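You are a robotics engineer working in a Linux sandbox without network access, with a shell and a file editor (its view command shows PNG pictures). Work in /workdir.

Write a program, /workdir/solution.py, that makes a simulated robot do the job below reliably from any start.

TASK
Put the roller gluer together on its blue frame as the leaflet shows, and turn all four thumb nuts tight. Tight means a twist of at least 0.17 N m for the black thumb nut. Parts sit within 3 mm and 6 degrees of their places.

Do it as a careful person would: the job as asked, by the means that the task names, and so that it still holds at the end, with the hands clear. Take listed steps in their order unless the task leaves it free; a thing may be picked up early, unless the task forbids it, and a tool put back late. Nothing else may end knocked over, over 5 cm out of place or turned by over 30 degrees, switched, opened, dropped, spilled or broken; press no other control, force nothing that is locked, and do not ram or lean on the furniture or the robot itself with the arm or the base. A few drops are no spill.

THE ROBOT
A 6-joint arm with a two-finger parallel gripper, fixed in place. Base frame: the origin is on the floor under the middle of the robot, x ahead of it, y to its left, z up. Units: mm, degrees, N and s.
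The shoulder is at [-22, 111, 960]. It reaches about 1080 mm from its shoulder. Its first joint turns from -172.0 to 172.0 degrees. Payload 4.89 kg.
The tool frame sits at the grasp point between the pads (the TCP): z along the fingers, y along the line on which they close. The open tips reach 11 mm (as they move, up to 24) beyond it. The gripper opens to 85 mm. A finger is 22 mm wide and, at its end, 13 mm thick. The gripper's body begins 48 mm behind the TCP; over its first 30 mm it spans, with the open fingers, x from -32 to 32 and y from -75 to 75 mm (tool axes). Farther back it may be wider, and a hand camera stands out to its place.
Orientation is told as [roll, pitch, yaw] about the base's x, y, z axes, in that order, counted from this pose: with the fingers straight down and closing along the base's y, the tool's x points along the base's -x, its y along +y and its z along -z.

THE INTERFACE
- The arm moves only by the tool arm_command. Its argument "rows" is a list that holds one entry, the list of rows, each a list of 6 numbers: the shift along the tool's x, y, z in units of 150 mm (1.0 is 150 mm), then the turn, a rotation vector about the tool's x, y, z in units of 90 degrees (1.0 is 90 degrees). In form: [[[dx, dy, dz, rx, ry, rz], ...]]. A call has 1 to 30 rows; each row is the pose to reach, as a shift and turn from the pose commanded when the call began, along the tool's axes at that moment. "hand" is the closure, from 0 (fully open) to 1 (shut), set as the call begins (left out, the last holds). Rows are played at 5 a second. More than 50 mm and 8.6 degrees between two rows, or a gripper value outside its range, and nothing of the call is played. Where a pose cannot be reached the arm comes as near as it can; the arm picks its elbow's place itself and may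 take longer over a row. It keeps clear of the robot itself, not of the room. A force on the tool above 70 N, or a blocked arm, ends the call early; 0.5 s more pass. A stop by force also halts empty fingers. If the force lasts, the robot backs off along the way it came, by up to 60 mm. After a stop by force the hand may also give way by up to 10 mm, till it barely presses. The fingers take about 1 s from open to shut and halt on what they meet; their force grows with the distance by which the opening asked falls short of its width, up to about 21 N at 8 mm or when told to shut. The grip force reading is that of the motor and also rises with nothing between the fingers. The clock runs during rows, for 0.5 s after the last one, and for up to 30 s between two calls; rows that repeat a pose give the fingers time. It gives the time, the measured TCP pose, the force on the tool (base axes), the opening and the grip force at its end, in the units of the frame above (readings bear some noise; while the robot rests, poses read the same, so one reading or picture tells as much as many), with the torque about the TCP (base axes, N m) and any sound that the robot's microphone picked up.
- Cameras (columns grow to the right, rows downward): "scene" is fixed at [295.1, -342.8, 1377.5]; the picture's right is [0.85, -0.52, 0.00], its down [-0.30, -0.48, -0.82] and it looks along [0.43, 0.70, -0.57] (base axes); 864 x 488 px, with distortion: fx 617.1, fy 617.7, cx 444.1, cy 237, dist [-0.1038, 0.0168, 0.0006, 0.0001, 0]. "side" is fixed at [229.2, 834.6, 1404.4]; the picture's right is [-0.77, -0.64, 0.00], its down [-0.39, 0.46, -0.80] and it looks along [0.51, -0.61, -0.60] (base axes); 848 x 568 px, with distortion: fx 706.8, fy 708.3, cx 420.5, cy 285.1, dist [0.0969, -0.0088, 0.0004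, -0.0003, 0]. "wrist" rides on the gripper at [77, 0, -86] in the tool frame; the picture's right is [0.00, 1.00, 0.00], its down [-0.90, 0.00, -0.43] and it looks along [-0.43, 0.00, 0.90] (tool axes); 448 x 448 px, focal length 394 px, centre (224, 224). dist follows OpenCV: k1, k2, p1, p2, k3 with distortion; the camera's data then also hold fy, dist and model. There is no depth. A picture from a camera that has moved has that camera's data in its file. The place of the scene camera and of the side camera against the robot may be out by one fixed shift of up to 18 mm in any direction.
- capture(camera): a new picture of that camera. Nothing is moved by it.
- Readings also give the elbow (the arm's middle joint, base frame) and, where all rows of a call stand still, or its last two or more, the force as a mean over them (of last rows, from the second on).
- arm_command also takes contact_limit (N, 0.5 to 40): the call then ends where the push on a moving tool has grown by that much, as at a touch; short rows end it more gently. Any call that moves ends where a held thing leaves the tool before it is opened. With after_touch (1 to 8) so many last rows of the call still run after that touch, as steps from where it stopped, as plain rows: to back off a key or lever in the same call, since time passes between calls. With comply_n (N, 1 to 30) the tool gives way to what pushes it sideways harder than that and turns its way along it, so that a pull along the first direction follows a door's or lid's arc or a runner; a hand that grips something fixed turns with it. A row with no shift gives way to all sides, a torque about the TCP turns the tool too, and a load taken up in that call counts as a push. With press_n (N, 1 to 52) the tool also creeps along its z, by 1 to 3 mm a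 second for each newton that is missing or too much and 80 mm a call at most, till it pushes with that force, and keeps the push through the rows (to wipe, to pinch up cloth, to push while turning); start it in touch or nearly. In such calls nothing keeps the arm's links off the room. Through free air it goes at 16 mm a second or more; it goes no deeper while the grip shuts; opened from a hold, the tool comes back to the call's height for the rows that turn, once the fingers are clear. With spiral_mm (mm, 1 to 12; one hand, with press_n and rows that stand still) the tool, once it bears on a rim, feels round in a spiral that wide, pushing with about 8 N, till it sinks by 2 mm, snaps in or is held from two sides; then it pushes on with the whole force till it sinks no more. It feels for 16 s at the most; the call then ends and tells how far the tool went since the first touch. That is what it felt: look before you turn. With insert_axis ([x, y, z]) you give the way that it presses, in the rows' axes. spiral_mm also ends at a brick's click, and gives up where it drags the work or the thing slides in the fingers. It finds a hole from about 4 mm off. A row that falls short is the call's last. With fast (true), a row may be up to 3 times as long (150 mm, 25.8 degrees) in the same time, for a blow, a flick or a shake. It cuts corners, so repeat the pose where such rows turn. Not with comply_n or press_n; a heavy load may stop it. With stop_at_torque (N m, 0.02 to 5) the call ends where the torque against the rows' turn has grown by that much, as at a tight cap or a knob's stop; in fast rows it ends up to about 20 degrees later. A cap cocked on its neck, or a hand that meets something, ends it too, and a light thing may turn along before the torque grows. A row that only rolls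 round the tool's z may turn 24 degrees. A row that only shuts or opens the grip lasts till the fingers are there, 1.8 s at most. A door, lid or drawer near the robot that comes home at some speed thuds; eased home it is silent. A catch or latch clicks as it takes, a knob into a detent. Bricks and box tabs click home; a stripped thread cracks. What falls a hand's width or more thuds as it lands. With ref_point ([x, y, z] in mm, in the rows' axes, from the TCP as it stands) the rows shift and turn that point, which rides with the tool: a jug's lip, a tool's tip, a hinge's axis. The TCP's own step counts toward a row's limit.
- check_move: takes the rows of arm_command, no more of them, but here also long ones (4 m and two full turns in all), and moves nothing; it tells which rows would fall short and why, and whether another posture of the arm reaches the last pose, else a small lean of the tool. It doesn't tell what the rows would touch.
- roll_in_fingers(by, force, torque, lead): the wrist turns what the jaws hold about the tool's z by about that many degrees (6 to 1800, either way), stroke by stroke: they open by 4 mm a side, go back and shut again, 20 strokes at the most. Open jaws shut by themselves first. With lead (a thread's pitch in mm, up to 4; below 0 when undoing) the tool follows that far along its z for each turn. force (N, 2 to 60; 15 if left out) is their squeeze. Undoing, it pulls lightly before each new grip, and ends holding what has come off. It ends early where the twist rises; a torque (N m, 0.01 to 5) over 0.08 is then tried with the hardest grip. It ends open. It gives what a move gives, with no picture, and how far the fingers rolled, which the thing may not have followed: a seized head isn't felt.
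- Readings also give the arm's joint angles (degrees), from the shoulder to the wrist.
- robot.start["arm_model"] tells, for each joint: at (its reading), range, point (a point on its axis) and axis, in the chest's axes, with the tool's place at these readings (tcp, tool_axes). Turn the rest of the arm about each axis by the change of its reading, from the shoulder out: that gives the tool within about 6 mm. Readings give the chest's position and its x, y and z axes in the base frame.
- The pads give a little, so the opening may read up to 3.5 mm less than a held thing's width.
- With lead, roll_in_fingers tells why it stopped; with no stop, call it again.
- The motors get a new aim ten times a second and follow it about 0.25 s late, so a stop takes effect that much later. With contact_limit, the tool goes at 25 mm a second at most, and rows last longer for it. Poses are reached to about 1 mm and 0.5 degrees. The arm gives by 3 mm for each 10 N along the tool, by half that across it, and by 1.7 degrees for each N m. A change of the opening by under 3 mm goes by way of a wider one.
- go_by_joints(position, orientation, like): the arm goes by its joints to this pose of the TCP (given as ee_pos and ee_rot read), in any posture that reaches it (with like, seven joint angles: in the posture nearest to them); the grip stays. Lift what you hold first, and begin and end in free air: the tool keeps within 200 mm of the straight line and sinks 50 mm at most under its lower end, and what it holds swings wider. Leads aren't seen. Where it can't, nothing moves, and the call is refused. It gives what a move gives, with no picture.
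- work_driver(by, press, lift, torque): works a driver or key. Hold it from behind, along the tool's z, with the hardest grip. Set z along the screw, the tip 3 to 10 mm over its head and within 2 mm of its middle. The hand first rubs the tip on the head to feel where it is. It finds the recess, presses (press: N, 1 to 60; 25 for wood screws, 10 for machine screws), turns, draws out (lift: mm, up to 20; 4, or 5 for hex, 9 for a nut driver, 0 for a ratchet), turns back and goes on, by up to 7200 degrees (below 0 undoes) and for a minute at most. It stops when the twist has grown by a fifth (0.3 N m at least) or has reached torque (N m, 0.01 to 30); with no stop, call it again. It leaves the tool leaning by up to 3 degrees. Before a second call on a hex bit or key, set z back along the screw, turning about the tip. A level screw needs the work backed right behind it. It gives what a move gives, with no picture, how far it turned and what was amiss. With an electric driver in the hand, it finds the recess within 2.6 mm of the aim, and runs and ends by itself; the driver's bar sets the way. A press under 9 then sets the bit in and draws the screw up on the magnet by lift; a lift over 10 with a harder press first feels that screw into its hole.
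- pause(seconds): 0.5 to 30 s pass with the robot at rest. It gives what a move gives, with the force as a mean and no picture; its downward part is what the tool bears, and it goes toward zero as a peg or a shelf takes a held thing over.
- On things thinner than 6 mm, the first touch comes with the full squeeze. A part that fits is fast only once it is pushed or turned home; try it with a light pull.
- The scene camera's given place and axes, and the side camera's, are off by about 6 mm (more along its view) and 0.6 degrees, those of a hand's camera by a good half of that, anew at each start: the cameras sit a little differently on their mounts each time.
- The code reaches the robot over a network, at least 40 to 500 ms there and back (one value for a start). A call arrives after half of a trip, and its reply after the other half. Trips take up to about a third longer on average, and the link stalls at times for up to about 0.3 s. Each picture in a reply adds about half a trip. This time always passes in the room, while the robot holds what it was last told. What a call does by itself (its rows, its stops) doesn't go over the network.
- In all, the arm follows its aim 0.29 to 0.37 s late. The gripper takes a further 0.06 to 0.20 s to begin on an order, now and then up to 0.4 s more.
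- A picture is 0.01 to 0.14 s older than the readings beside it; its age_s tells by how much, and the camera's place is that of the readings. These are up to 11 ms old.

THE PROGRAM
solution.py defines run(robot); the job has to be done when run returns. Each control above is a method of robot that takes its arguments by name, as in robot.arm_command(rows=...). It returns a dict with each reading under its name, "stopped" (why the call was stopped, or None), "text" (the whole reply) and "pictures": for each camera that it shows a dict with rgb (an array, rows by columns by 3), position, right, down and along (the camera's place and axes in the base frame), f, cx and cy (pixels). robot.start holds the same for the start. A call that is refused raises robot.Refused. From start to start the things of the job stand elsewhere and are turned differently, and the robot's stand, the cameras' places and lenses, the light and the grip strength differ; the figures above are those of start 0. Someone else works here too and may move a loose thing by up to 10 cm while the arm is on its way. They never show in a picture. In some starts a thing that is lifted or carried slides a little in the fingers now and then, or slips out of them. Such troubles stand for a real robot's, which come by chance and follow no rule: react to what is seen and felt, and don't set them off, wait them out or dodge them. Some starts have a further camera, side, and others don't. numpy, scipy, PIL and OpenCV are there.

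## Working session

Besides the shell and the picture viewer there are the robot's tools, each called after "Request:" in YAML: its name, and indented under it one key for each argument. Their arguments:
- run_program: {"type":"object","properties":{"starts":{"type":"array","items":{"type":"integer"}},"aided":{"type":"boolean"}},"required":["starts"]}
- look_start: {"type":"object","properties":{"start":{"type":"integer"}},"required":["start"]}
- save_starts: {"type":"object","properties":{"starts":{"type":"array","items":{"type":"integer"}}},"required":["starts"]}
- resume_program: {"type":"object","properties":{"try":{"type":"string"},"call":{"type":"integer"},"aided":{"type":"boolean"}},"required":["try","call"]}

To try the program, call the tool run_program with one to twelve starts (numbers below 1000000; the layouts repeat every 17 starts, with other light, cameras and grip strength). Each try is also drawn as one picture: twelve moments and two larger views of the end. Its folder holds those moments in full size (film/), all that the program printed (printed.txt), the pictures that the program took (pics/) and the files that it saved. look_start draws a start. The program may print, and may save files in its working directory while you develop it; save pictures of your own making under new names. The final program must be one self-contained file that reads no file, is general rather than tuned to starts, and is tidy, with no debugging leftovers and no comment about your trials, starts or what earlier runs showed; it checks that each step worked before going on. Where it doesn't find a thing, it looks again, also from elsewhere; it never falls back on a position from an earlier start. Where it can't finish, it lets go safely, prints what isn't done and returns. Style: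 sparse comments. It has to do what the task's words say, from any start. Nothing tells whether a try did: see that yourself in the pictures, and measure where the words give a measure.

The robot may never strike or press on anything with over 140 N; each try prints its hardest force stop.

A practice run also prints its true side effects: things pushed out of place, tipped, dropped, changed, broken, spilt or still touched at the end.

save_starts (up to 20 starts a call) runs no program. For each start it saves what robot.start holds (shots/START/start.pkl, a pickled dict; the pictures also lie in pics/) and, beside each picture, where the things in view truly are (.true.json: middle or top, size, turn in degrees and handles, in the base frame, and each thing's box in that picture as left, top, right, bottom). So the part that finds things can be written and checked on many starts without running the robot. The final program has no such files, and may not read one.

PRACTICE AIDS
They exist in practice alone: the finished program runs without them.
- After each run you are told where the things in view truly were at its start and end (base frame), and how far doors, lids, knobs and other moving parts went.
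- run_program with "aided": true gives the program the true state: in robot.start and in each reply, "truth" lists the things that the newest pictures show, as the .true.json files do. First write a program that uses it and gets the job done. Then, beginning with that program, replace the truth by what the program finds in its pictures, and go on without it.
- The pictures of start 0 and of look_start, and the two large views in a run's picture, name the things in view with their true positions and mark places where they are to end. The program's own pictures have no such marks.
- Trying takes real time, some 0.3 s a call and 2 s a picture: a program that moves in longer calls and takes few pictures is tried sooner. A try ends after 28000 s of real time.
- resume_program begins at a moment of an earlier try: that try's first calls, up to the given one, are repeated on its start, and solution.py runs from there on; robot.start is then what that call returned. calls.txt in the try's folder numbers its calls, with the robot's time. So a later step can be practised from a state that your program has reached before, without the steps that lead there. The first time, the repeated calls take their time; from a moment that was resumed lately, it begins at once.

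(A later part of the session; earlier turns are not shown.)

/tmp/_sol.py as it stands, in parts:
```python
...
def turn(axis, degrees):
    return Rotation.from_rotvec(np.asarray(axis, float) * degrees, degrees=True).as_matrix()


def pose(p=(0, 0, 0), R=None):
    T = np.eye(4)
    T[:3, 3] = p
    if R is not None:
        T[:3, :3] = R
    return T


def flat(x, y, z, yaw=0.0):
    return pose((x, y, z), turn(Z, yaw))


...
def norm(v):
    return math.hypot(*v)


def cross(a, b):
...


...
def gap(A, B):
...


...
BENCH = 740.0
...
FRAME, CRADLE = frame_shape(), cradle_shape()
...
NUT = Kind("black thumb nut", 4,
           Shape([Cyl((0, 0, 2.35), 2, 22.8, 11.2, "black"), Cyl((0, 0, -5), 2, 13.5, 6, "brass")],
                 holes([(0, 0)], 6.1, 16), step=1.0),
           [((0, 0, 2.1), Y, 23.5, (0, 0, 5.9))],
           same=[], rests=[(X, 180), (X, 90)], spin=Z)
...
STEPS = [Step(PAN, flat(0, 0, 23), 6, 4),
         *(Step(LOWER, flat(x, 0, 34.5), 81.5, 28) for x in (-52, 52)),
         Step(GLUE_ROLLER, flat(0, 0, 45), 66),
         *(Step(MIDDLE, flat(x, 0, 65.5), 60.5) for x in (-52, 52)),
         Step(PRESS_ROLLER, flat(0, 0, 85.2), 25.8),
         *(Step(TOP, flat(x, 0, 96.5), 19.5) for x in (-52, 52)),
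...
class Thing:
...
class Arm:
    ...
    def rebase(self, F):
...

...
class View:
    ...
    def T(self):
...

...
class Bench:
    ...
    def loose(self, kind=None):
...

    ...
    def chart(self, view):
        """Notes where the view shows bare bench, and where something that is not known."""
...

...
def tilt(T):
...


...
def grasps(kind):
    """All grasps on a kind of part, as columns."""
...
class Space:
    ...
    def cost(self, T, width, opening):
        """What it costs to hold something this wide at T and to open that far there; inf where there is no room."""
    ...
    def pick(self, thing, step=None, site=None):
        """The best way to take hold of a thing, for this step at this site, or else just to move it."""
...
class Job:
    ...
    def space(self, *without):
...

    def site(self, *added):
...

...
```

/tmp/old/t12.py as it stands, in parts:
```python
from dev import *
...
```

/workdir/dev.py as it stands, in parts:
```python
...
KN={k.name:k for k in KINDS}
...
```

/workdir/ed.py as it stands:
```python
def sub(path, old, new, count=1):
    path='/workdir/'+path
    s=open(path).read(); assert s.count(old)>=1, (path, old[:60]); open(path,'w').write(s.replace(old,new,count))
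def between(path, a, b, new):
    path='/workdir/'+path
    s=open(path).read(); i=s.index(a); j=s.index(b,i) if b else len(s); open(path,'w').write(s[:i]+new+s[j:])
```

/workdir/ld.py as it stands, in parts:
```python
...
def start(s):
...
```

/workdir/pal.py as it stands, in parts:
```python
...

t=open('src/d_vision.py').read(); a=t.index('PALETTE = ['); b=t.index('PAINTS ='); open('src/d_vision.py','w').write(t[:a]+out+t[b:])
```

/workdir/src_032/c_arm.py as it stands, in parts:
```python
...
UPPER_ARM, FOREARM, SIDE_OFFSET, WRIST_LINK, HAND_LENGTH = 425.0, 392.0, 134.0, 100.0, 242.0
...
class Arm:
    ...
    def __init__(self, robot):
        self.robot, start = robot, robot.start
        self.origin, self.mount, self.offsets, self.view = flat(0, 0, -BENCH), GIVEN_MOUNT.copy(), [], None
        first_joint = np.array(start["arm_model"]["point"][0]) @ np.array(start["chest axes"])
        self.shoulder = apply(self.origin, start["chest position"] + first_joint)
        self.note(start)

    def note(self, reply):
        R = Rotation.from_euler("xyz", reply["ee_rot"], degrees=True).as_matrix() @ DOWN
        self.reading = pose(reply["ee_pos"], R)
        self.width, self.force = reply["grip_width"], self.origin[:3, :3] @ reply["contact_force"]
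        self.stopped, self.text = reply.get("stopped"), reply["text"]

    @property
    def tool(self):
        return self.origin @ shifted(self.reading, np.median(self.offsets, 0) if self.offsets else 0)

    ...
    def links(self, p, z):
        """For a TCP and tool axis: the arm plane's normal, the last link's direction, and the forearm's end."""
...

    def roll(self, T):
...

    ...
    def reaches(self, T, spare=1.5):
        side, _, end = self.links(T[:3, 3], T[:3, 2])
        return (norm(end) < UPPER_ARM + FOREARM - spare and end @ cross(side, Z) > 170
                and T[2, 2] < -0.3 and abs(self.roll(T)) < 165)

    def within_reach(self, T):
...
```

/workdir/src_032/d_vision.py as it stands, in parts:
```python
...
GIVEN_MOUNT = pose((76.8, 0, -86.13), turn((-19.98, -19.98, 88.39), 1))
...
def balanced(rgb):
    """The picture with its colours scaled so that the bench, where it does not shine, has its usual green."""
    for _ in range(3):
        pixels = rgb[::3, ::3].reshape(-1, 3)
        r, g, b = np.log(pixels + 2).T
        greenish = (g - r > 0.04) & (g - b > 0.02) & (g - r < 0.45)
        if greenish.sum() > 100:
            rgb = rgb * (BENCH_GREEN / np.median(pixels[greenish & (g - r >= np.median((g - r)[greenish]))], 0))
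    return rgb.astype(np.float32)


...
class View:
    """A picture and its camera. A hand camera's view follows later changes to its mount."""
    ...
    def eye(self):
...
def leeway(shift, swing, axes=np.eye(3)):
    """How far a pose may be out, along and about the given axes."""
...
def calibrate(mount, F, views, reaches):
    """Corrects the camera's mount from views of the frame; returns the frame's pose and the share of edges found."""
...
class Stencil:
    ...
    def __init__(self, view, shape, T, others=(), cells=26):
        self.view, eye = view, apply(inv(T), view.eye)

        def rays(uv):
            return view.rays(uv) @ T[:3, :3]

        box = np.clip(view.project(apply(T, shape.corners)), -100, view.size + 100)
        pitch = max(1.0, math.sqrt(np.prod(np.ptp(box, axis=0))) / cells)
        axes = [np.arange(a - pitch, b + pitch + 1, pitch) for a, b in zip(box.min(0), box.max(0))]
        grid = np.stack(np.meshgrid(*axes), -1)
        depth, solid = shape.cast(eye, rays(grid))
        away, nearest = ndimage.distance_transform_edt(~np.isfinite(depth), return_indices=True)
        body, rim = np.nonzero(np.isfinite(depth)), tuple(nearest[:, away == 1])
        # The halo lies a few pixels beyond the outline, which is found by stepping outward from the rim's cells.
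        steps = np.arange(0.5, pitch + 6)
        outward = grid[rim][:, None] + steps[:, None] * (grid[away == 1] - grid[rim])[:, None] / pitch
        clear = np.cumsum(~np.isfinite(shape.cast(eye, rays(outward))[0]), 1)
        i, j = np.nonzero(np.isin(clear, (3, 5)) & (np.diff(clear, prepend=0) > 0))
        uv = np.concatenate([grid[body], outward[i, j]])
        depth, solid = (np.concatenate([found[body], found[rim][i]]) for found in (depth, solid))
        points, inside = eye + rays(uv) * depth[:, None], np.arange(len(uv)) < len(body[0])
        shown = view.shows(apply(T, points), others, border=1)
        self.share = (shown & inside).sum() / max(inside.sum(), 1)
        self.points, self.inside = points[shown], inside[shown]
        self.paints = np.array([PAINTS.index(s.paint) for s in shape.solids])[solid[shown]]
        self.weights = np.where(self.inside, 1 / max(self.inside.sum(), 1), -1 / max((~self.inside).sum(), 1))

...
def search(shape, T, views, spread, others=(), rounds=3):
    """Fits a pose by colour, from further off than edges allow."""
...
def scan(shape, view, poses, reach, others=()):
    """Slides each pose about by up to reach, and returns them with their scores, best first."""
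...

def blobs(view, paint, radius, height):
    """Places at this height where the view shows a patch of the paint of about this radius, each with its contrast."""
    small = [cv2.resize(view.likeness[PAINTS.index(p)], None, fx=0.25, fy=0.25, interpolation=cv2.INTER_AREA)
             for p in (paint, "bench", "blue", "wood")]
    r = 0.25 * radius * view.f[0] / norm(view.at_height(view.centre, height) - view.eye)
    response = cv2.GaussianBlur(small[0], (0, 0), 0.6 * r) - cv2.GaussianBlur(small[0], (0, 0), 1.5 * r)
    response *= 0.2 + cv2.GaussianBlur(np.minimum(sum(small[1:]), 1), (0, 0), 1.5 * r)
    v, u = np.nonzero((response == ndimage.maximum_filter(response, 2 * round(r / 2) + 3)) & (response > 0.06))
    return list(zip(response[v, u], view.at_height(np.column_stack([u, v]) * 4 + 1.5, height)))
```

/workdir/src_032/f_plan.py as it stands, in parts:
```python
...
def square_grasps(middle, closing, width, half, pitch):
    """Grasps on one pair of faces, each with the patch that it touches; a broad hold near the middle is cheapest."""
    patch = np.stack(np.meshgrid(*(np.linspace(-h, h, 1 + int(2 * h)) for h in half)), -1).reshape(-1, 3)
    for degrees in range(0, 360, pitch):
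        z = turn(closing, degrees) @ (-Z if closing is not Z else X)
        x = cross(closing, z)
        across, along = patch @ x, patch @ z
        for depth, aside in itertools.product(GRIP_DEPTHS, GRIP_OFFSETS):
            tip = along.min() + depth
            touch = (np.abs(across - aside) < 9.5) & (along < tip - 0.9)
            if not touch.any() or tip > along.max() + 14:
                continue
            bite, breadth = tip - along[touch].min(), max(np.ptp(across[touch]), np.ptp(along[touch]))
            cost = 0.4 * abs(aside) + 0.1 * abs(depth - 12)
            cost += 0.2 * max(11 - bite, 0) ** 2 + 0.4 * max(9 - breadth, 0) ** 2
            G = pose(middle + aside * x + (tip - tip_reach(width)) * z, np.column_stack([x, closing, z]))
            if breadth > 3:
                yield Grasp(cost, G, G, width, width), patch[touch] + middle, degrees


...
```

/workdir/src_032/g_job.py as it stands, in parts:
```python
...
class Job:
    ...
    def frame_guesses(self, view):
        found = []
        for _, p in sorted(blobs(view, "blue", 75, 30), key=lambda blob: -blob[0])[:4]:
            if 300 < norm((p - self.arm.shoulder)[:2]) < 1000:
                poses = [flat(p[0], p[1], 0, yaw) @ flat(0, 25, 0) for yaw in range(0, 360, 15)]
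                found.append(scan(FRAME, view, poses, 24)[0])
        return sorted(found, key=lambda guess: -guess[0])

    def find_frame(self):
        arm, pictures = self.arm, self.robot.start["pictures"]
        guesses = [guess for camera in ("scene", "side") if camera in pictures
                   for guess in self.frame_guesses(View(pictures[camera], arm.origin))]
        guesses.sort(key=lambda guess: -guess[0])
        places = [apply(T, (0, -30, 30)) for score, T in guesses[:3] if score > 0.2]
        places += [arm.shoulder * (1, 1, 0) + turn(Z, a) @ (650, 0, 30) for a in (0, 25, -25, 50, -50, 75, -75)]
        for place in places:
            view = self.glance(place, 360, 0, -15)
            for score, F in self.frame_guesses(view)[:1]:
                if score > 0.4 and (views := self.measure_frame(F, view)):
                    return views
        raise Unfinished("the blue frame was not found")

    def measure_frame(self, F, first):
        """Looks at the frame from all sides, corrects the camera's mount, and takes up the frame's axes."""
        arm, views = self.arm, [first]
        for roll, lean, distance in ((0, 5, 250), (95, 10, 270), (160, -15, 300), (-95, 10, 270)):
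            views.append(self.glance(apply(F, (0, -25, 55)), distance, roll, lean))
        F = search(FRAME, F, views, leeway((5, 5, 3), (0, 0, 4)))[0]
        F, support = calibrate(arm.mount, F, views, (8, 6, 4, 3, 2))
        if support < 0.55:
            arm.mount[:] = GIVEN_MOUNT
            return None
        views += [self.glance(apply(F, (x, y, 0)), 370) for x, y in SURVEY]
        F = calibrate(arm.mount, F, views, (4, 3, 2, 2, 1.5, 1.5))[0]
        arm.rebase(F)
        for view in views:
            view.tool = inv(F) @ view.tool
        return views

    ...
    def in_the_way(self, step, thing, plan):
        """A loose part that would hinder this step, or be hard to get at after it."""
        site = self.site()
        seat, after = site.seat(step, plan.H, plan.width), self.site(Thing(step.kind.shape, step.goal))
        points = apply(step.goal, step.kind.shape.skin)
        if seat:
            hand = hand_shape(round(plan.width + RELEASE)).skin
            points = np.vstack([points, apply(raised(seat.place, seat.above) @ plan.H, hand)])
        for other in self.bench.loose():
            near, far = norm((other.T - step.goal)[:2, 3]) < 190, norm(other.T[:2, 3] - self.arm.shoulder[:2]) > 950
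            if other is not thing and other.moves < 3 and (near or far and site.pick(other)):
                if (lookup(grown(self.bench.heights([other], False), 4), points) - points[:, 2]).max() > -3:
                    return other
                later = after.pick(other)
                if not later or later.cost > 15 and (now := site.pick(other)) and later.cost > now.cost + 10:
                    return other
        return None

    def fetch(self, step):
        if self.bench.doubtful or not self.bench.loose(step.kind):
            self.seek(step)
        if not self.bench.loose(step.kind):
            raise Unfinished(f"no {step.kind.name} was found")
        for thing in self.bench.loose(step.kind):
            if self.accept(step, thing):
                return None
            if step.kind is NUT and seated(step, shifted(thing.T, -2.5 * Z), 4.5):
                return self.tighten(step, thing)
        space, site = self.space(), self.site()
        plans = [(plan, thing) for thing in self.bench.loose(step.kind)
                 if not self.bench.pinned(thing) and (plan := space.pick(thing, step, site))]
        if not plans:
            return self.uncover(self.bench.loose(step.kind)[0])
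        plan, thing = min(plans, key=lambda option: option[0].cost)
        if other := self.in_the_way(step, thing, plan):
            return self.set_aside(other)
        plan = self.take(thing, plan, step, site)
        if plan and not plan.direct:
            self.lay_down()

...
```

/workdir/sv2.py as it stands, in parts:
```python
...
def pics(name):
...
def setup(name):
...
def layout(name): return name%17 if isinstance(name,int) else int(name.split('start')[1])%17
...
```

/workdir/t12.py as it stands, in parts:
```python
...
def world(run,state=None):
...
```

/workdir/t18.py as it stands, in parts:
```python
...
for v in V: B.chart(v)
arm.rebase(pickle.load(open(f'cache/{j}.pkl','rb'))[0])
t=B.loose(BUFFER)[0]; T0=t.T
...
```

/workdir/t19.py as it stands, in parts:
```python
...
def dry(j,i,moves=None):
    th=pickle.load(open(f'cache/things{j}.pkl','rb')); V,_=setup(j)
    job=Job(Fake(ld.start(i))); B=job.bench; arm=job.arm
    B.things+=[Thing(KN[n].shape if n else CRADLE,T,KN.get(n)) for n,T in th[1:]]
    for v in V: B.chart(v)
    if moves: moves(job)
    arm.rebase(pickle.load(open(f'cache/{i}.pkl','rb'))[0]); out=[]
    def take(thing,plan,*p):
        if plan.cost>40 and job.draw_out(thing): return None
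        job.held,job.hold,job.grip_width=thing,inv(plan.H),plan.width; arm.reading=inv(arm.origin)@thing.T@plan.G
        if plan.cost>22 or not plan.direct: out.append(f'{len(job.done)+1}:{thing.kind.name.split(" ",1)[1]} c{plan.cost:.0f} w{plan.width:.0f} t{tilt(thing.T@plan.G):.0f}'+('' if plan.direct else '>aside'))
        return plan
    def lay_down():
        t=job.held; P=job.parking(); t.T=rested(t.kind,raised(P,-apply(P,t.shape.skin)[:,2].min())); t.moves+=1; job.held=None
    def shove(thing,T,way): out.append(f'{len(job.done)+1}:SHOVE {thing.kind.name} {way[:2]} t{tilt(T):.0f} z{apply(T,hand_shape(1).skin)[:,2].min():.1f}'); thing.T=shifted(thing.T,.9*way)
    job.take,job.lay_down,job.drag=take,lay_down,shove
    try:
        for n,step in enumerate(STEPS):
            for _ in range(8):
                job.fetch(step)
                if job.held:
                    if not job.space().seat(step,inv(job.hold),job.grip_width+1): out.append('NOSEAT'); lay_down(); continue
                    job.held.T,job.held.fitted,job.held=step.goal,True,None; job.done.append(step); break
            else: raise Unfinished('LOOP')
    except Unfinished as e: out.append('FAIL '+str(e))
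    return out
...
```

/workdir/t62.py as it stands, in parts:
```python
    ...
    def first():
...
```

```bash
cd /workdir; grep -n "take\|ACCEPT\|set_aside" runs/032_start317/log.txt | grep -v "  = " | cut -c1-170 | sed -n 1,20p; cat > t66.py <<'E'
from t12 import *
job=world('032_start317',80); b=job.bench; print(len(job.done))
for th in b.loose(NUT):
    cs=[]
    for k in (3,4,6,7,9,10,12,14,15,16,17):
        sp=job.site(*[Thing(s.kind.shape,s.goal) for s in STEPS[:k]]); p=sp.pick(th); q=sp.pick(th,STEPS[-1],sp)
        cs.append(f'{k}:{p.cost:.0f}/{q.cost:.0f}' if p else f'{k}:X')
    print(th.T[:3,3].round(1),*cs)
    sp=job.site(*[Thing(s.kind.shape,s.goal) for s in STEPS[:4]]); p=sp.pick(th); print(p.G[:3,3],tilt(p.G),p.opening)
E
OMP_NUM_THREADS=1 python t66.py
```

```text
2:[21 267s] take <orange glue pan [-183.3  164.4   12. ]> <plan c13 w70/83 G[ 1.  0. 16.] t5> <step orange glue pan [ 0.  0. 23.]> .
17:[31 327s] take <orange glue pan [-200.9  255.    12. ]> <plan c34 w70/83 G[-5.  0. 19.] t10> <step orange glue pan [ 0.  0. 23.]> .
33:[46 382s] ACCEPT 1 orange glue pan [-0.01 -0.51  0.13]
34:[46 390s] take <brass lower bearing [-258.5  -40.5   10.5]> <plan c10 w19/32 G[ 0.  0. 24.] t0> <step brass lower bearing [-52.    0.   34.5]> .
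47:[59 422s] ACCEPT 2 brass lower bearing [-0.41  0.04 -0.1 ]
48:[59 427s] take <brass lower bearing [  76.8 -133.    10.5]> <plan c27 w19/26 G[  0. -10.  25.] t5> <step brass lower bearing [52.   0.  34.5]> .
61:[71 459s] ACCEPT 3 brass lower bearing [ 0.32 -0.37  0.04]
62:[71 460s] set_aside <green press roller [73.4 43.5 27.9]>
63:[71 460s] take <green press roller [73.4 43.5 27.9]> <plan c14 w32/45 G[25.  0. 12.] t10 ASIDE>
71:[80 489s] take <brass glue roller [-31.2 154.3  36.2]> <plan c7 w48/61 G[ 0.  0. 13.] t0> <step brass glue roller [ 0.  0. 45.]> .
87:[95 521s] ACCEPT 4 brass glue roller [ 0.06  0.2  -0.02]
88:[95 525s] take <white middle bearing [-87.2 249.   20.5]> <plan c5 w19/32 G[ 0.  0. 34.] t0> <step white middle bearing [-52.    0.   65.5]> .
102:[108 559s] ACCEPT 5 white middle bearing [ 0.53 -0.01  0.  ]
103:[108 562s] take <white middle bearing [-174.2  -94.2   20.5]> <plan c6 w19/32 G[ 0.  0. 34.] t0> <step white middle bearing [52.   0.  65.5]> .
119:[123 594s] ACCEPT 6 white middle bearing [ 0.08 -0.5  -0.12]
120:[123 597s] take <green press roller [-152.2  100.8   16.1]> <plan c1 w32/45 G[ 0.  0. 13.] t0> <step green press roller [ 0.   0.  85.2]> .
134:[135 621s] ACCEPT 7 green press roller [ 0.68 -0.25 -0.31]
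135:[135 636s] take <red top bearing [-220.8   36.3   10.5]> <plan c9 w19/32 G[ 0.  0. 24.] t0> <step red top bearing [-52.    0.   96.5]> .
148:[147 672s] ACCEPT 8 red top bearing [-0.48 -0.21 -0.05]
149:[147 678s] take <red top bearing [-54.8 -91.4  10.5]> <plan c55 w34/47 G[-16.   0.  22.] t5 ASIDE> <step red top bearing [52.   0.  96.5]> .
3
[180.  -24.4   8. ] 3:0/0 4:0/0 6:0/0 7:0/0 9:0/0 10:0/0 12:0/0 14:0/0 15:0/0 16:0/0 17:0/0
[ 0.    0.   21.24] 0.0 36.5
[  15.1 -162.4    8. ] 3:4/5 4:4/5 6:4/5 7:4/5 9:4/5 10:4/5 12:4/5 14:4/5 15:4/5 16:11/51 17:11/51
[ 0.    0.   21.24] 0.0 36.5
[ 76.5 -71.6   8. ] 3:2/3 4:2/4 6:2/4 7:2/4 9:2/4 10:4/8 12:4/8 14:4/8 15:8/16 16:8/16 17:8/16
[ 3.46 -2.   21.24] 0.0 36.5
[ 91.1 -17.9   8. ] 3:4/9 4:14/54 6:14/54 7:14/54 9:14/54 10:14/54 12:14/54 14:14/54 15:14/54 16:14/54 17:14/54
[11.06 -2.96 20.95] 9.999999999999975 36.5
```

```bash
cd /workdir; head -22 runs/032_start315/log.txt | cut -c1-200; echo; head -12 runs/032_start312/log.txt | cut -c1-200; echo; sed -n 12,48p runs/032_start316/log.txt | cut -c1-200; grep -h "^\[.*survey" runs/032*/log.txt | cut -c1-150
```

```text
[21 159s] survey 20 missing [] mount [ 79.7   -1.07 -87.14] origin [575.84 204.73 740.2 ]
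[21 254s] set_aside <yellow rubber buffer [ 61.7 -61.8   5. ]>
[21 259s] uncover <yellow rubber buffer [ 61.7 -61.8   5. ]> .
[21 293s] drag <yellow rubber buffer [ 61.7 -61.8   5. ]> . .
[22 312s] lose <yellow rubber buffer [ 61.7 -61.8   5. ]>
[23 315s]       play False to [ 62.28 -62.41  29.74] err [ 0.51 -0.06  1.78] 0.40 f [-0.   0.1 -0.2]
[24 321s]       play True to [102.79 -62.47  31.52] err [0.7  0.1  1.87] 0.10 f [-0.4 -0.9 -0.9]
[25 323s] seek <step orange glue pan [ 0.  0. 23.]>
[28 329s]    view 11 [ 62. -62.   0.] missing ['yellow rubber buffer']
[28 330s]    found True <yellow rubber buffer [ 94.6 -60.    5. ]> up[-0. -0.  1.]
[28 330s] second_view <yellow rubber buffer [ 94.6 -60.    5. ]> .
[30 333s]    view 12 [ 95. -60.   5.] missing []
[30 333s]   = second_view .
[30 333s] confirm <yellow rubber buffer [ 94.6 -60.    5. ]> 11 12
[30 335s]    kept <yellow rubber buffer [ 94.2 -60.    5. ]> up[-0. -0.  1.]
[30 342s] take <orange glue pan [-218.3  141.3   12. ]> <plan c14 w70/83 G[-1.  0. 16.] t5> <step orange glue pan [ 0.  0. 23.]> .
[32 350s]    follow [13] orange glue pan True (0.97 0.74 0.93 sh1.0) d [-0.26 -0.07  0.  ] [ 0.  -0.   0.3]
[32 350s] close_in .
[33 352s]       play True to [-217.44  140.46   27.89] err [-0.17 -0.63 -0.33] 0.40 f [ 0.6 -0.   0.1]
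[33 352s]   = close_in True
[34 354s]   = take <plan c14 w70/83 G[-1.  0. 16.] t5>
[34 354s] insert <step orange glue pan [ 0.  0. 23.]>

[23 188s]    view 11 [  0 -40   0] missing ['purple guide bar']
[25 203s]    view 12 [200 -30   0] missing ['purple guide bar']
[27 213s]    view 13 [200 170   0] missing ['purple guide bar']
[29 222s]    view 14 [  0 190   0] missing ['purple guide bar']
[29 224s]    found False <purple guide bar [ 46.2 239.3   7. ]> up[0. 0. 1.]
[29 224s] survey 20 missing [] mount [ 78.38   3.42 -86.99] origin [674.67 205.36 739.76]
[29 328s] take <orange glue pan [-136.6   -8.9   12. ]> <plan c16 w70/77 G[-1.  0. 16.] t5> <step orange glue pan [ 0.  0. 23.]> .
[31 349s]    follow [15] orange glue pan True (0.96 0.75 0.85 sh1.0) d [-0.08  0.21  0.  ] [-0.   0.  -0.3]
[31 349s] close_in .
[32 352s]       play True to [-136.14   -9.93   27.89] err [ 1.38 -0.33  0.55] 0.34 f [-0.2 -1.1  0.8]
[32 352s]   = close_in True
[33 354s]   = take <plan c16 w70/77 G[-1.  0. 16.] t5>

[29 326s]   = lower True
[29 326s]       at [ 0.89  0.81 -0.46] shift [0.47 0.01 0.  ]
[33 332s]    follow [13] orange glue pan True (0.81 0.67 0.97 sh1.0) (0.93 0.72 0.98 sh1.0) d [ 1.84 -0.6  -0.47] [-0.5 -0.9  0.8]
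[33 332s] ACCEPT 1 orange glue pan [ 1.79 -0.6  -0.61]
[33 336s] take <brass lower bearing [-140.5  -96.2   10.5]> <plan c5 w19/32 G[ 0.  0. 24.] t0> <step brass lower bearing [-52.    0.   34.5]> .
[36 343s]    follow [14] brass lower bearing True (0.88 0.94 0.92 sh1.0) d [ 0.62 -0.66  0.  ] [ 0.   0.  -0.2]
[36 343s] close_in .
[37 345s]       play True to [-139.9   -96.82   34.46] err [-0.6   0.87  0.45] 0.21 f [-0.2  0.4 -0.4]
[37 345s]   = close_in True
[39 348s] seek <step brass lower bearing [-52.    0.   34.5]>
[42 353s]    view 15 [-140.  -97.    0.] missing []
[42 353s]    follow [15] brass lower bearing False (0.00 0.00 0.99 sh1.0) (0.00 0.00 1.00 sh1.0) d [0. 0. 0.] [0. 0. 0.]
[42 354s] lose <brass lower bearing [-139.9  -96.8   10.5]>
[42 358s]    found True <brass lower bearing [-210.9  -31.7   10.5]> up[-0. -0.  1.]
[42 358s] second_view <brass lower bearing [-210.9  -31.7   10.5]> .
[44 364s]    view 16 [-211.  -32.   11.] missing []
[44 364s]   = second_view .
[44 364s] confirm <brass lower bearing [-210.9  -31.7   10.5]> 15 16
[44 367s]    kept <brass lower bearing [-210.5  -31.6   10.5]> up[-0. -0.  1.]
[44 372s] take <brass lower bearing [-210.5  -31.6   10.5]> <plan c5 w19/32 G[ 0.  0. 24.] t0> <step brass lower bearing [-52.    0.   34.5]> .
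[46 379s]    follow [17] brass lower bearing True (0.90 0.92 0.94 sh1.0) d [ 0.64 -0.04  0.  ] [-0.   0.   0.3]
[46 379s] close_in .
[47 381s]       play True to [-209.9   -31.67   34.46] err [-0.27  0.94 -0.01] 0.17 f [ 0.4 -0.2 -0. ]
[47 381s]   = close_in True
[48 382s]   = take <plan c5 w19/32 G[ 0.  0. 24.] t0>
[48 382s] insert <step brass lower bearing [-52.    0.   34.5]>
[51 393s]    held 18 True (0.91 0.95 0.99 sh0.9) (0.89 0.95 0.98 sh0.9) (0.88 0.96 0.97 sh0.9) d [-0.85  1.32  1.16] [ 0. -0. -0.] w 19.1 frame [-0.2  -0.13  0.01] 457 569
[51 393s] lower <step brass lower bearing [-52.    0.   34.5]> . 23.669812048667353
[52 400s]       play True to [-51.56  -0.03  83.28] err [-0.39  0.65  0.95] 0.30 f [ 0.5  0.6 -1.2]
[52 400s]   = lower True
[52 400s]       at [-1.01  0.59 24.62] shift [-0.21 -0.08  0.  ]
[56 406s]    follow [19] brass lower bearing True (0.52 0.87 0.81 sh0.8) (0.55 0.56 0.80 sh0.8) d [-0.15  0.31 -1.69] [-0.3 -0.3 -0.1]
[56 406s] ACCEPT 2 brass lower bearing [ 0.26 -0.08 -0.09]
[56 411s] take <brass lower bearing [-220.3   91.7   10.5]> <plan c6 w19/32 G[ 0.  0. 24.] t0> <step brass lower bearing [52.   0.  34.5]> .
[59 418s]    follow [20] brass lower bearing True (0.96 0.95 0.99 sh1.0) d [-0.76  1.    0.  ] [ 0.  -0.  -0.2]
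[59 418s] close_in .
[60 420s]       play True to [-221.05   92.69   34.46] err [ 0.6  -0.42  0.09] 0.16 f [ 0.4 -0.6  0.2]
[29 224s] survey 20 missing [] mount [ 78.38   3.42 -86.99] origin [674.67 205.36 739.76]
[21 127s] survey 20 missing [] mount [ 78.29   1.18 -81.08] origin [724.07 304.67 739.99]
[21 153s] survey 20 missing [] mount [ 76.09  -3.01 -80.91] origin [623.32 305.19 739.66]
[21 159s] survey 20 missing [] mount [ 79.7   -1.07 -87.14] origin [575.84 204.73 740.2 ]
[21 158s] survey 20 missing [] mount [ 78.19  -2.58 -83.76] origin [724.59 255.03 739.76]
[21 109s] survey 20 missing [] mount [ 74.97   2.24 -90.41] origin [ 555.05 -373.93  740.11]
[21 108s] survey 20 missing [] mount [ 74.06   1.28 -86.06] origin [604.61  74.99 740.22]
[21 72s] survey 20 missing [] mount [ 80.93   3.85 -90.23] origin [724.14 255.46 740.34]
[21 57s] survey 20 missing [] mount [ 77.77   3.07 -87.81] origin [675.12 154.23 740.06]
[21 119s] survey 20 missing [] mount [ 75.86  -1.64 -87.55] origin [674.27 254.4  739.88]
```

```bash
cd /workdir; cat > e1.py <<'E'
from ed import sub
sub('src/d_vision.py','''def blobs(view, paint, radius, height):''','''def calibrate_roughly(mount, F, views):
    """Shifts the camera's mount until the views agree on where the frame's colour is; returns the frame's pose."""
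    fits = [search(FRAME, F, [view], leeway(8, (0, 0, 3)))[0] for view in views]
    J = np.vstack([np.hstack([np.eye(3), -view.T[:3, :3]]) for view in views] + [np.diag([0, 0, 1, 0.1, 0.1, 0.1])])
    found = np.linalg.lstsq(J, np.concatenate([T[:3, 3] for T in fits] + [np.zeros(6)]), rcond=None)[0]
    mount[:] = mount @ pose(found[3:])
    return pose(found[:3], fits[0][:3, :3])


def blobs(view, paint, radius, height):''')
sub('src/d_vision.py','''        i, j = np.nonzero(np.isin(clear, (3, 5)) & (np.diff(clear, prepend=0) > 0))
''','''        i, j = np.nonzero(np.isin(clear, (3, 5)) & (np.diff(clear, prepend=0) > 0) & np.isfinite(depth[rim])[:, None])
''')
sub('src/g_job.py','''                found.append(scan(FRAME, view, poses, 24)[0])
''','''                fits = [search(FRAME, T, [view], leeway(6, (0, 0, 4))) for _, T in scan(FRAME, view, poses, 24)[:5]]
                found.append(max(fits, key=lambda fit: fit[1])[::-1])
''')
sub('src/g_job.py','''        F = search(FRAME, F, views, leeway((5, 5, 3), (0, 0, 4)))[0]
        F, support = calibrate(arm.mount, F, views, (8, 6, 4, 3, 2))
        if support < 0.55:
''','''        for _ in range(3):
            F, support = calibrate(arm.mount, calibrate_roughly(arm.mount, F, views), views, (8, 6, 4, 3, 2, 2, 2))
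            if support > 0.8:
                break
        if support < 0.68:
''')
sub('src/c_arm.py','''        return (norm(end) < UPPER_ARM + FOREARM - spare and end @ cross(side, Z) > 170
                and T[2, 2] < -0.3 and abs(self.roll(T)) < 165)
''','''        clear_of_stand = end @ cross(side, Z) > (170 if end[2] > -70 else 300)
        return (norm(end) < UPPER_ARM + FOREARM - spare and clear_of_stand and T[2, 2] < -0.3
                and abs(self.roll(T)) < 165 and all(norm(end - p @ self.origin[:3, :3].T) > 60 for p in self.barred))
''')
sub('src/c_arm.py','''        self.note(start)
''','''        self.barred = []
        self.note(start)
''')
sub('src/c_arm.py','''        self.stopped, self.text = reply.get("stopped"), reply["text"]
''','''        self.stopped, self.text = reply.get("stopped"), reply["text"]
        if "robot's body" in self.text:
            self.barred.append(self.links(self.tool[:3, 3], self.tool[:3, 2])[2] @ self.origin[:3, :3])
''')
sub('src/f_plan.py','''            cost = 0.4 * abs(aside) + 0.1 * abs(depth - 12)
''','''            cost = 0.4 * abs(aside) + 0.1 * abs(depth - 12) + max(np.abs(across[touch] - aside).min() - 4, 0) ** 2
''')
sub('src/g_job.py','''later.cost > 15 and (now := site.pick(other)) and later.cost > now.cost + 10''','''later.cost > 12 and (now := site.pick(other)) and later.cost > now.cost + 8''')
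E
python e1.py; awk 'length>120' src/*.py; cat > t67.py <<'E'
from sv2 import *
import sys
rng=np.random.default_rng(int(sys.argv[2]))
names=[r[5:] for r in sorted(glob.glob('runs/032_*'))]+list(range(17))
for run in names[int(sys.argv[1])::2]:
    L=layout(run); P=pics(run)[:5]; mount=GIVEN_MOUNT.copy(); V=[View(p,flat(0,0,-BENCH),mount) for p in P]
    class Fake: start=ld.start(L)
    job=Job(Fake)
    def cal():
        s,F=job.frame_guesses(V[0])[0]; out=[round(s,2)]
        for _ in range(3):
            F,su=calibrate(mount,calibrate_roughly(mount,F,V),V,(8,6,4,3,2,2,2)); out.append(round(su,2))
            if su>0.8: break
        return [float(x) for x in out]
    res=[cal()]; true=mount.copy()
    for k in range(3):
        e=rng.normal(size=6)*np.array([3,3,4,.3,.3,.3])*2
        mount[:]=true@pose(e[:3],turn(e[3:],1)); res.append((cal(),round(gap(mount,true)[0],1)))
    print(run,*res,flush=True)
E
export OMP_NUM_THREADS=1; (timeout 560 python t67.py 0 1 > a.log 2>&1 &) ; timeout 560 python t67.py 1 2 > b.log 2>&1; sleep 20; cat a.log b.log
```

```text
032_start312 [0.94, 0.86] ([0.95, 0.87], 0.0) ([0.94, 0.86], 0.0) ([0.94, 0.86], 0.0)
032_start314 [0.95, 0.93] ([0.96, 0.93], 0.0) ([0.95, 0.93], 0.0) ([0.93, 0.66, 0.93], 0.0)
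032_start316 [0.96, 0.89] ([0.95, 0.89], 0.0) ([0.93, 0.89], 0.0) ([0.96, 0.89], 0.0)
032_start318 [0.92, 0.86] ([0.92, 0.86], 0.0) ([0.92, 0.86], 0.0) ([0.94, 0.86], 0.0)
032_start320 [0.94, 0.87] ([0.92, 0.87], 0.0) ([0.9, 0.87], 0.0) ([0.94, 0.87], 0.0)
032_start322 [0.92, 0.93] ([0.92, 0.93], 0.0) ([0.93, 0.93], 0.0) ([0.92, 0.93], 0.0)
0 [0.95, 0.84] ([0.94, 0.84], 0.0) ([0.93, 0.84], 0.0) ([0.94, 0.6, 0.84], 0.0)
2 [0.92, 0.84] ([0.93, 0.84], 0.0) ([0.92, 0.84], 0.0) ([0.92, 0.55, 0.84], 0.1)
4 [0.96, 0.89] ([0.95, 0.89], 0.0) ([0.96, 0.89], 0.0) ([0.96, 0.89], 0.0)
6 [0.94, 0.85] ([0.92, 0.85], 0.0) ([0.95, 0.85], 0.1) ([0.95, 0.85], 0.0)
8 [0.95, 0.89] ([0.91, 0.89], 0.0) ([0.94, 0.89], 0.0) ([0.95, 0.9], 0.0)
10 [0.96, 0.85] ([0.9, 0.86], 0.0) ([0.94, 0.86], 0.0) ([0.97, 0.85], 0.0)
12 [0.9, 0.87] ([0.93, 0.87], 0.0) ([0.95, 0.87], 0.0) ([0.9, 0.87], 0.0)
14 [0.92, 0.87] ([0.94, 0.87], 0.0) ([0.89, 0.87], 0.1) ([0.93, 0.87], 0.0)
16 [0.93, 0.87] ([0.96, 0.87], 0.0) ([0.93, 0.87], 0.0) ([0.93, 0.87], 0.0)
032_start313 [0.95, 0.88] ([0.94, 0.88], 0.0) ([0.92, 0.88], 0.0) ([0.93, 0.88], 0.0)
032_start315 [0.96, 0.86] ([0.95, 0.87], 0.0) ([0.94, 0.87], 0.0) ([0.93, 0.87], 0.0)
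032_start317 [0.95, 0.89] ([0.95, 0.89], 0.0) ([0.95, 0.89], 0.0) ([0.96, 0.89], 0.0)
032_start319 [0.89, 0.87] ([0.88, 0.87], 0.0) ([0.9, 0.87], 0.0) ([0.9, 0.87], 0.0)
032_start321 [0.89, 0.92] ([0.9, 0.92], 0.0) ([0.9, 0.92], 0.0) ([0.91, 0.92], 0.0)
032_start323 [0.97, 0.88] ([0.98, 0.89], 0.0) ([0.95, 0.88], 0.0) ([0.9, 0.89], 0.0)
1 [0.96, 0.85] ([0.96, 0.85], 0.0) ([0.93, 0.85], 0.0) ([0.94, 0.85], 0.0)
3 [0.93, 0.87] ([0.95, 0.87], 0.0) ([0.93, 0.87], 0.1) ([0.93, 0.87], 0.0)
5 [0.93, 0.82] ([0.9, 0.82], 0.0) ([0.95, 0.82], 0.0) ([0.93, 0.82], 0.0)
7 [0.95, 0.85] ([0.94, 0.85], 0.0) ([0.96, 0.85], 0.0) ([0.96, 0.85], 0.0)
9 [0.97, 0.86] ([0.98, 0.86], 0.0) ([0.96, 0.86], 0.0) ([0.95, 0.86], 0.0)
11 [0.92, 0.84] ([0.92, 0.38, 0.84], 0.1) ([0.93, 0.84], 0.0) ([0.9, 0.84], 0.0)
13 [0.95, 0.81] ([0.96, 0.81], 0.0) ([0.94, 0.81], 0.0) ([0.88, 0.59, 0.81], 0.0)
15 [0.88, 0.81] ([0.55, 0.25, 0.81], 0.0) ([0.86, 0.81], 0.0) ([0.88, 0.81], 0.0)
```

```bash
cd /workdir; cat > t68.py <<'E'
from sv2 import *
out=[]
for n in list(range(41))+[46,1000,1001,1002]:
    st=pickle.load(open(f'shots/{n}/start.pkl','rb'))
    class Fake: start=st
    job=Job(Fake); F=pickle.load(open(f'cache/{n%17}.pkl','rb'))[0]; t=time.time()
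    g=[(round(float(s),2),cam[:2],round(norm((T-F)[:2,3]))) for cam in ('scene','side') if cam in st['pictures'] for s,T in job.frame_guesses(View(st['pictures'][cam],job.arm.origin))]
    g.sort(reverse=True); print(n,g[:4],round(time.time()-t,1),flush=True)
E
export OMP_NUM_THREADS=1; (timeout 2000 python t19.py '[(j,j) for j in range(0,17)]' > a.log 2>&1 &) ; timeout 560 python t68.py
```

```text
0 [(0.96, 'si', 7), (0.88, 'sc', 6), (0.1, 'si', 462)] 2.3
1 [(0.94, 'sc', 15), (0.92, 'si', 8), (0.42, 'sc', 678), (0.17, 'sc', 1326)] 2.2
2 [(0.89, 'si', 7), (0.85, 'sc', 5), (0.23, 'si', 416), (0.06, 'sc', 649)] 2.3
3 [(0.9, 'sc', 19), (0.87, 'si', 24), (0.41, 'si', 801), (0.37, 'si', 723)] 2.3
4 [(0.95, 'sc', 6), (0.9, 'si', 17), (0.31, 'sc', 478), (0.1, 'si', 672)] 2.7
5 [(0.95, 'si', 5), (0.92, 'sc', 16), (0.49, 'sc', 713), (0.47, 'si', 912)] 2.4
6 [(0.95, 'si', 5), (0.91, 'sc', 3), (0.46, 'sc', 536), (0.26, 'sc', 406)] 2.4
7 [(0.97, 'si', 4), (0.91, 'sc', 3), (0.43, 'si', 867), (0.3, 'si', 575)] 2.9
8 [(0.97, 'sc', 15), (0.93, 'si', 6), (0.75, 'sc', 861), (0.47, 'sc', 1186)] 2.6
9 [(0.97, 'si', 14), (0.91, 'sc', 11), (0.2, 'sc', 492), (0.18, 'si', 464)] 2.1
10 [(0.99, 'sc', 12), (0.95, 'si', 19), (0.35, 'si', 445), (0.31, 'si', 433)] 3.3
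11 [(0.9, 'si', 3), (0.86, 'sc', 9), (0.41, 'sc', 990), (0.22, 'si', 670)] 3.0
12 [(0.93, 'si', 6), (0.86, 'sc', 7), (0.39, 'si', 1216), (0.34, 'si', 757)] 2.3
13 [(0.92, 'si', 10), (0.92, 'sc', 3), (0.4, 'sc', 733), (0.36, 'si', 619)] 2.6
14 [(0.91, 'si', 2), (0.78, 'sc', 34), (0.58, 'si', 963), (0.08, 'sc', 585)] 2.2
15 [(0.95, 'sc', 13), (0.93, 'si', 10), (0.35, 'si', 887)] 1.7
16 [(0.97, 'si', 10), (0.93, 'sc', 17), (0.15, 'si', 438)] 2.0
17 [(0.94, 'si', 10), (0.94, 'sc', 11), (0.4, 'si', 688), (0.34, 'si', 498)] 2.9
18 [(0.92, 'si', 3), (0.86, 'sc', 14), (0.13, 'sc', 1163)] 1.9
19 [(0.95, 'sc', 23), (0.94, 'si', 12), (0.4, 'sc', 472), (0.39, 'si', 728)] 2.7
20 [(0.95, 'sc', 4), (0.92, 'si', 4), (0.55, 'sc', 648), (0.5, 'si', 654)] 2.6
21 [(0.93, 'si', 6), (0.93, 'sc', 3), (0.09, 'si', 523)] 2.0
22 [(0.95, 'sc', 8), (0.94, 'si', 11), (0.44, 'si', 932), (0.43, 'sc', 1038)] 2.0
23 [(0.92, 'sc', 7), (0.89, 'si', 12), (0.12, 'sc', 449), (0.09, 'si', 484)] 2.1
24 [(0.94, 'sc', 5), (0.88, 'si', 8), (0.41, 'si', 926), (0.32, 'si', 403)] 2.3
25 [(0.97, 'si', 3), (0.94, 'sc', 10), (0.45, 'si', 984), (0.44, 'si', 1252)] 2.7
26 [(0.9, 'sc', 5), (0.87, 'si', 12), (0.4, 'si', 503)] 2.3
27 [(0.97, 'sc', 14), (0.96, 'si', 4), (0.19, 'si', 469), (0.12, 'sc', 436)] 2.1
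28 [(0.88, 'sc', 15), (0.81, 'si', 12), (0.38, 'sc', 1126), (0.37, 'si', 485)] 2.7
29 [(0.91, 'sc', 1), (0.9, 'si', 5), (0.43, 'si', 549)] 1.8
30 [(0.92, 'si', 9), (0.89, 'sc', 19), (0.38, 'si', 460), (0.12, 'si', 429)] 2.4
31 [(0.9, 'si', 4), (0.9, 'sc', 11), (0.27, 'si', 1020)] 1.7
32 [(0.94, 'sc', 6), (0.91, 'si', 8), (0.5, 'sc', 355), (0.31, 'si', 438)] 2.3
33 [(0.97, 'sc', 10), (0.95, 'si', 2), (0.35, 'si', 872), (0.24, 'sc', 752)] 2.4
34 [(0.96, 'si', 8), (0.91, 'sc', 7), (0.43, 'si', 706), (0.29, 'si', 1099)] 2.2
35 [(0.89, 'si', 20), (0.86, 'sc', 18), (0.35, 'si', 798)] 1.6
36 [(0.97, 'sc', 11), (0.92, 'si', 14), (0.37, 'sc', 464), (0.31, 'si', 773)] 2.2
37 [(0.92, 'si', 5), (0.85, 'sc', 20), (0.26, 'sc', 1067), (0.26, 'sc', 433)] 2.2
38 [(0.96, 'si', 12), (0.94, 'sc', 20), (0.39, 'sc', 929), (0.33, 'sc', 460)] 2.2
39 [(0.91, 'si', 6), (0.89, 'sc', 17), (0.31, 'si', 883), (0.25, 'sc', 443)] 1.9
40 [(0.95, 'si', 5), (0.94, 'sc', 12), (0.48, 'sc', 816), (0.41, 'si', 552)] 2.7
46 [(0.94, 'sc', 1), (0.88, 'si', 7), (0.32, 'sc', 651), (0.2, 'sc', 457)] 2.9
1000 [(0.86, 'si', 10), (0.82, 'sc', 18), (0.27, 'sc', 851), (0.24, 'si', 798)] 2.1
1001 [(0.92, 'sc', 7), (0.9, 'si', 3), (0.44, 'sc', 704), (0.44, 'sc', 471)] 3.1
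1002 [(0.92, 'si', 11), (0.91, 'sc', 5), (0.23, 'sc', 620), (0.08, 'sc', 448)] 2.0
```

```bash
cd /workdir; python - <<'E'
from ed import sub
sub('src/g_job.py','guesses[:3] if score > 0.2]','guesses[:3] if score > 0.4]')
sub('src/g_job.py','if score > 0.4 and (views :=','if score > 0.5 and (views :=')
E
sleep 540; cat a.log
```

```text
0 0 ['7:press roller c48 w32 t18'] 70
1 1 ['7:press roller c46 w44 t0', '10:rubber buffer c8 w18 t0>aside', '15:feed plate c42 w58 t0>aside'] 27
2 2 ['1:glue roller c8 w48 t9>aside', '18:thumb nut c55 w24 t5'] 16
3 3 ['1:glue pan c55 w44 t15>aside', '10:rubber buffer c6 w18 t0>aside'] 28
4 4 ['3:lower bearing c30 w19 t25', '4:glue roller c35 w48 t19', '7:press roller c43 w44 t0', '12:rubber buffer c44 w18 t10'] 26
5 5 ['1:glue pan c58 w44 t20>aside', '3:lower bearing c27 w19 t15'] 27
6 6 ['4:glue roller c32 w17 t7'] 16
7 7 ['1:glue pan c61 w70 t30>aside', '6:middle bearing c32 w19 t30', '7:press roller c42 w44 t0'] 50
8 8 [] 14
9 9 ['1:SHOVE yellow rubber buffer [40.  0.] t52 z8.0'] 34
10 10 ['4:glue roller c28 w17 t2', '6:middle bearing c61 w34 t20>aside', '7:press roller c47 w44 t0', '12:rubber buffer c24 w18 t0', '16:guide bar c69 w80 t20>aside'] 66
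11 11 ['3:lower bearing c27 w19 t5', '4:press roller c14 w32 t10>aside', '4:thumb nut c5 w24 t5>aside', '9:top bearing c56 w34 t10>aside', '18:thumb nut c52 w24 t10>aside'] 93
```

```bash
cd /workdir; cat a.log | tail -5; python - <<'E'
from ed import sub
sub('src/g_job.py','''        plan, thing = min(plans, key=lambda option: option[0].cost)
''','''        # Of two alike, the one nearer to the growing machine goes first.
        plan, thing = min(plans, key=lambda option: option[0].cost + 0.12 * norm(option[1].T[:2, 3] - (0, -60)))
''')
E
export OMP_NUM_THREADS=1; timeout 570 python t19.py '[(j,j) for j in (2,11,14,10,4,1,16)]'; tail -5 a.log
```

```text
11 11 ['3:lower bearing c27 w19 t5', '4:press roller c14 w32 t10>aside', '4:thumb nut c5 w24 t5>aside', '9:top bearing c56 w34 t10>aside', '18:thumb nut c52 w24 t10>aside'] 93
12 12 ['1:glue pan c117 w3 t32>aside', '1:glue roller c11 w17 t2>aside', '3:lower bearing c33 w19 t25', '6:middle bearing c54 w34 t15>aside', '7:press roller c42 w44 t0', '9:top bearing c54 w34 t15>aside', '12:rubber buffer c70 w18 t25>aside', '16:guide bar c51 w18 t25'] 217
13 13 ['1:press roller c17 w16 t4>aside', '1:glue pan c74 w44 t35>aside', '4:glue roller c31 w17 t2', '9:top bearing c32 w19 t25'] 35
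14 14 ['4:glue roller c28 w17 t2', '18:thumb nut c57 w24 t15>aside'] 33
15 15 ['3:lower bearing c26 w19 t5', '9:top bearing c24 w19 t15', '15:feed plate c24 w58 t5', '16:guide bar c41 w18 t30'] 48
2 2 ['1:glue roller c8 w48 t9>aside', '18:thumb nut c55 w24 t5'] 46
11 11 ['2:lower bearing c26 w19 t5', '4:press roller c14 w32 t10>aside', '4:thumb nut c5 w24 t5>aside', '9:top bearing c56 w34 t10>aside'] 82
14 14 ['4:glue roller c28 w17 t2', '18:thumb nut c57 w24 t15>aside'] 50
10 10 ['4:glue roller c28 w17 t2', '6:middle bearing c61 w34 t20>aside', '7:press roller c47 w44 t0', '12:rubber buffer c24 w18 t0', '16:guide bar c69 w80 t20>aside'] 90
4 4 ['3:lower bearing c30 w19 t25', '4:glue roller c35 w48 t19', '7:press roller c43 w44 t0', '12:rubber buffer c44 w18 t10'] 36
1 1 ['7:press roller c46 w44 t0', '10:rubber buffer c8 w18 t0>aside', '15:feed plate c42 w58 t0>aside'] 33
16 16 ['1:glue pan c41 w70 t5', '3:lower bearing c52 w34 t5>aside', '9:rubber buffer c9 w18 t0>aside', '10:rubber buffer c26 w18 t5>aside'] 57
12 12 ['1:glue pan c117 w3 t32>aside', '1:glue roller c11 w17 t2>aside', '3:lower bearing c33 w19 t25', '6:middle bearing c54 w34 t15>aside', '7:press roller c42 w44 t0', '9:top bearing c54 w34 t15>aside', '12:rubber buffer c70 w18 t25>aside', '16:guide bar c51 w18 t25'] 217
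13 13 ['1:press roller c17 w16 t4>aside', '1:glue pan c74 w44 t35>aside', '4:glue roller c31 w17 t2', '9:top bearing c32 w19 t25'] 35
14 14 ['4:glue roller c28 w17 t2', '18:thumb nut c57 w24 t15>aside'] 33
15 15 ['3:lower bearing c26 w19 t5', '9:top bearing c24 w19 t15', '15:feed plate c24 w58 t5', '16:guide bar c41 w18 t30'] 48
16 16 ['1:glue pan c41 w70 t5', '3:lower bearing c52 w34 t5>aside', '9:rubber buffer c9 w18 t0>aside', '10:rubber buffer c26 w18 t5>aside', '18:thumb nut c50 w24 t15>aside'] 48
```

```bash
cd /workdir; sed -i 's|if plan.cost>22 or not plan.direct: out.append(f.{len(job.done)+1}:{thing.kind.name.split(" ",1)\[1\]} c|if plan.cost>22 or not plan.direct: out.append(f'"'"'{len(job.done)+1}:{thing.kind.name.split(" ",1)[1]} {thing.T[:2,3].round() if os.environ.get("V") else ""}{plan.G[:3,3].round() if os.environ.get("V") else ""} c|' t19.py; export OMP_NUM_THREADS=1; (V=1 timeout 570 python t19.py '[(j,j) for j in (12,)]' > a.log &); V=1 timeout 570 python t19.py '[(j,j) for j in (2,14,4)]'; sleep 100; cat a.log
```

```text
2 2 ['1:glue roller [80.  3.][ 4.  0. 10.] c8 w48 t9>aside', '18:thumb nut [ 265. -130.][-6.  0. 22.] c55 w24 t5'] 83
14 14 ['4:glue roller [ 75. -59.][ 0.  0. 37.] c28 w17 t2', '18:thumb nut [60. 60.][-0.  5. 22.] c57 w24 t15>aside'] 61
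4 4 ['3:lower bearing [-116.  -18.][  0. -13.  27.] c30 w19 t25', '4:glue roller [-132.  230.][ 3. -4. 14.] c35 w48 t19', '7:press roller [-112.  107.][ 0.  0. 33.] c43 w44 t0', '12:rubber buffer [ 22. 240.][ 1. -4. 23.] c44 w18 t10'] 38
```

```bash
cd /workdir; cat a.log; cat > t69.py <<'E'
from sv2 import *
class Fake:
    def __init__(s,st): s.start=st
j=2
th=pickle.load(open(f'cache/things{j}.pkl','rb')); V,_=setup(j)
job=Job(Fake(ld.start(j))); B=job.bench; arm=job.arm
B.things+=[Thing(KN[n].shape if n else CRADLE,T,KN.get(n)) for n,T in th[1:]]
for v in V: B.chart(v)
arm.rebase(pickle.load(open(f'cache/{j}.pkl','rb'))[0])
nut=max(B.loose(NUT),key=lambda t:t.T[0,3]); sp=job.space(); p=sp.pick(nut,STEPS[-1],job.site()); print(p.cost,p.G,p.opening, sp.cost(nut.T@p.G,p.width,p.opening))
g=grasps(NUT); i=np.abs(g.G-p.G).sum((1,2)).argmin(); print(g.cost[i])
H=sp.heights; im=np.clip(H*4,0,255).astype('u1'); bare=np.repeat(np.repeat(B.bare,4,0),4,1)
Image.fromarray(np.dstack([im,np.maximum(im,bare*60),im]).astype('u1').transpose(1,0,2)[::-1]).save('m_a.png')
E
OMP_NUM_THREADS=1 python t69.py
```

```text
54.94893794420084 [[-1.    0.   -0.09 -6.3 ]
 [ 0.    1.    0.    0.  ]
 [ 0.09  0.   -1.   21.84]
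 [ 0.    0.    0.    1.  ]] 36.5 4.343806374894152
15.45067000113305
```

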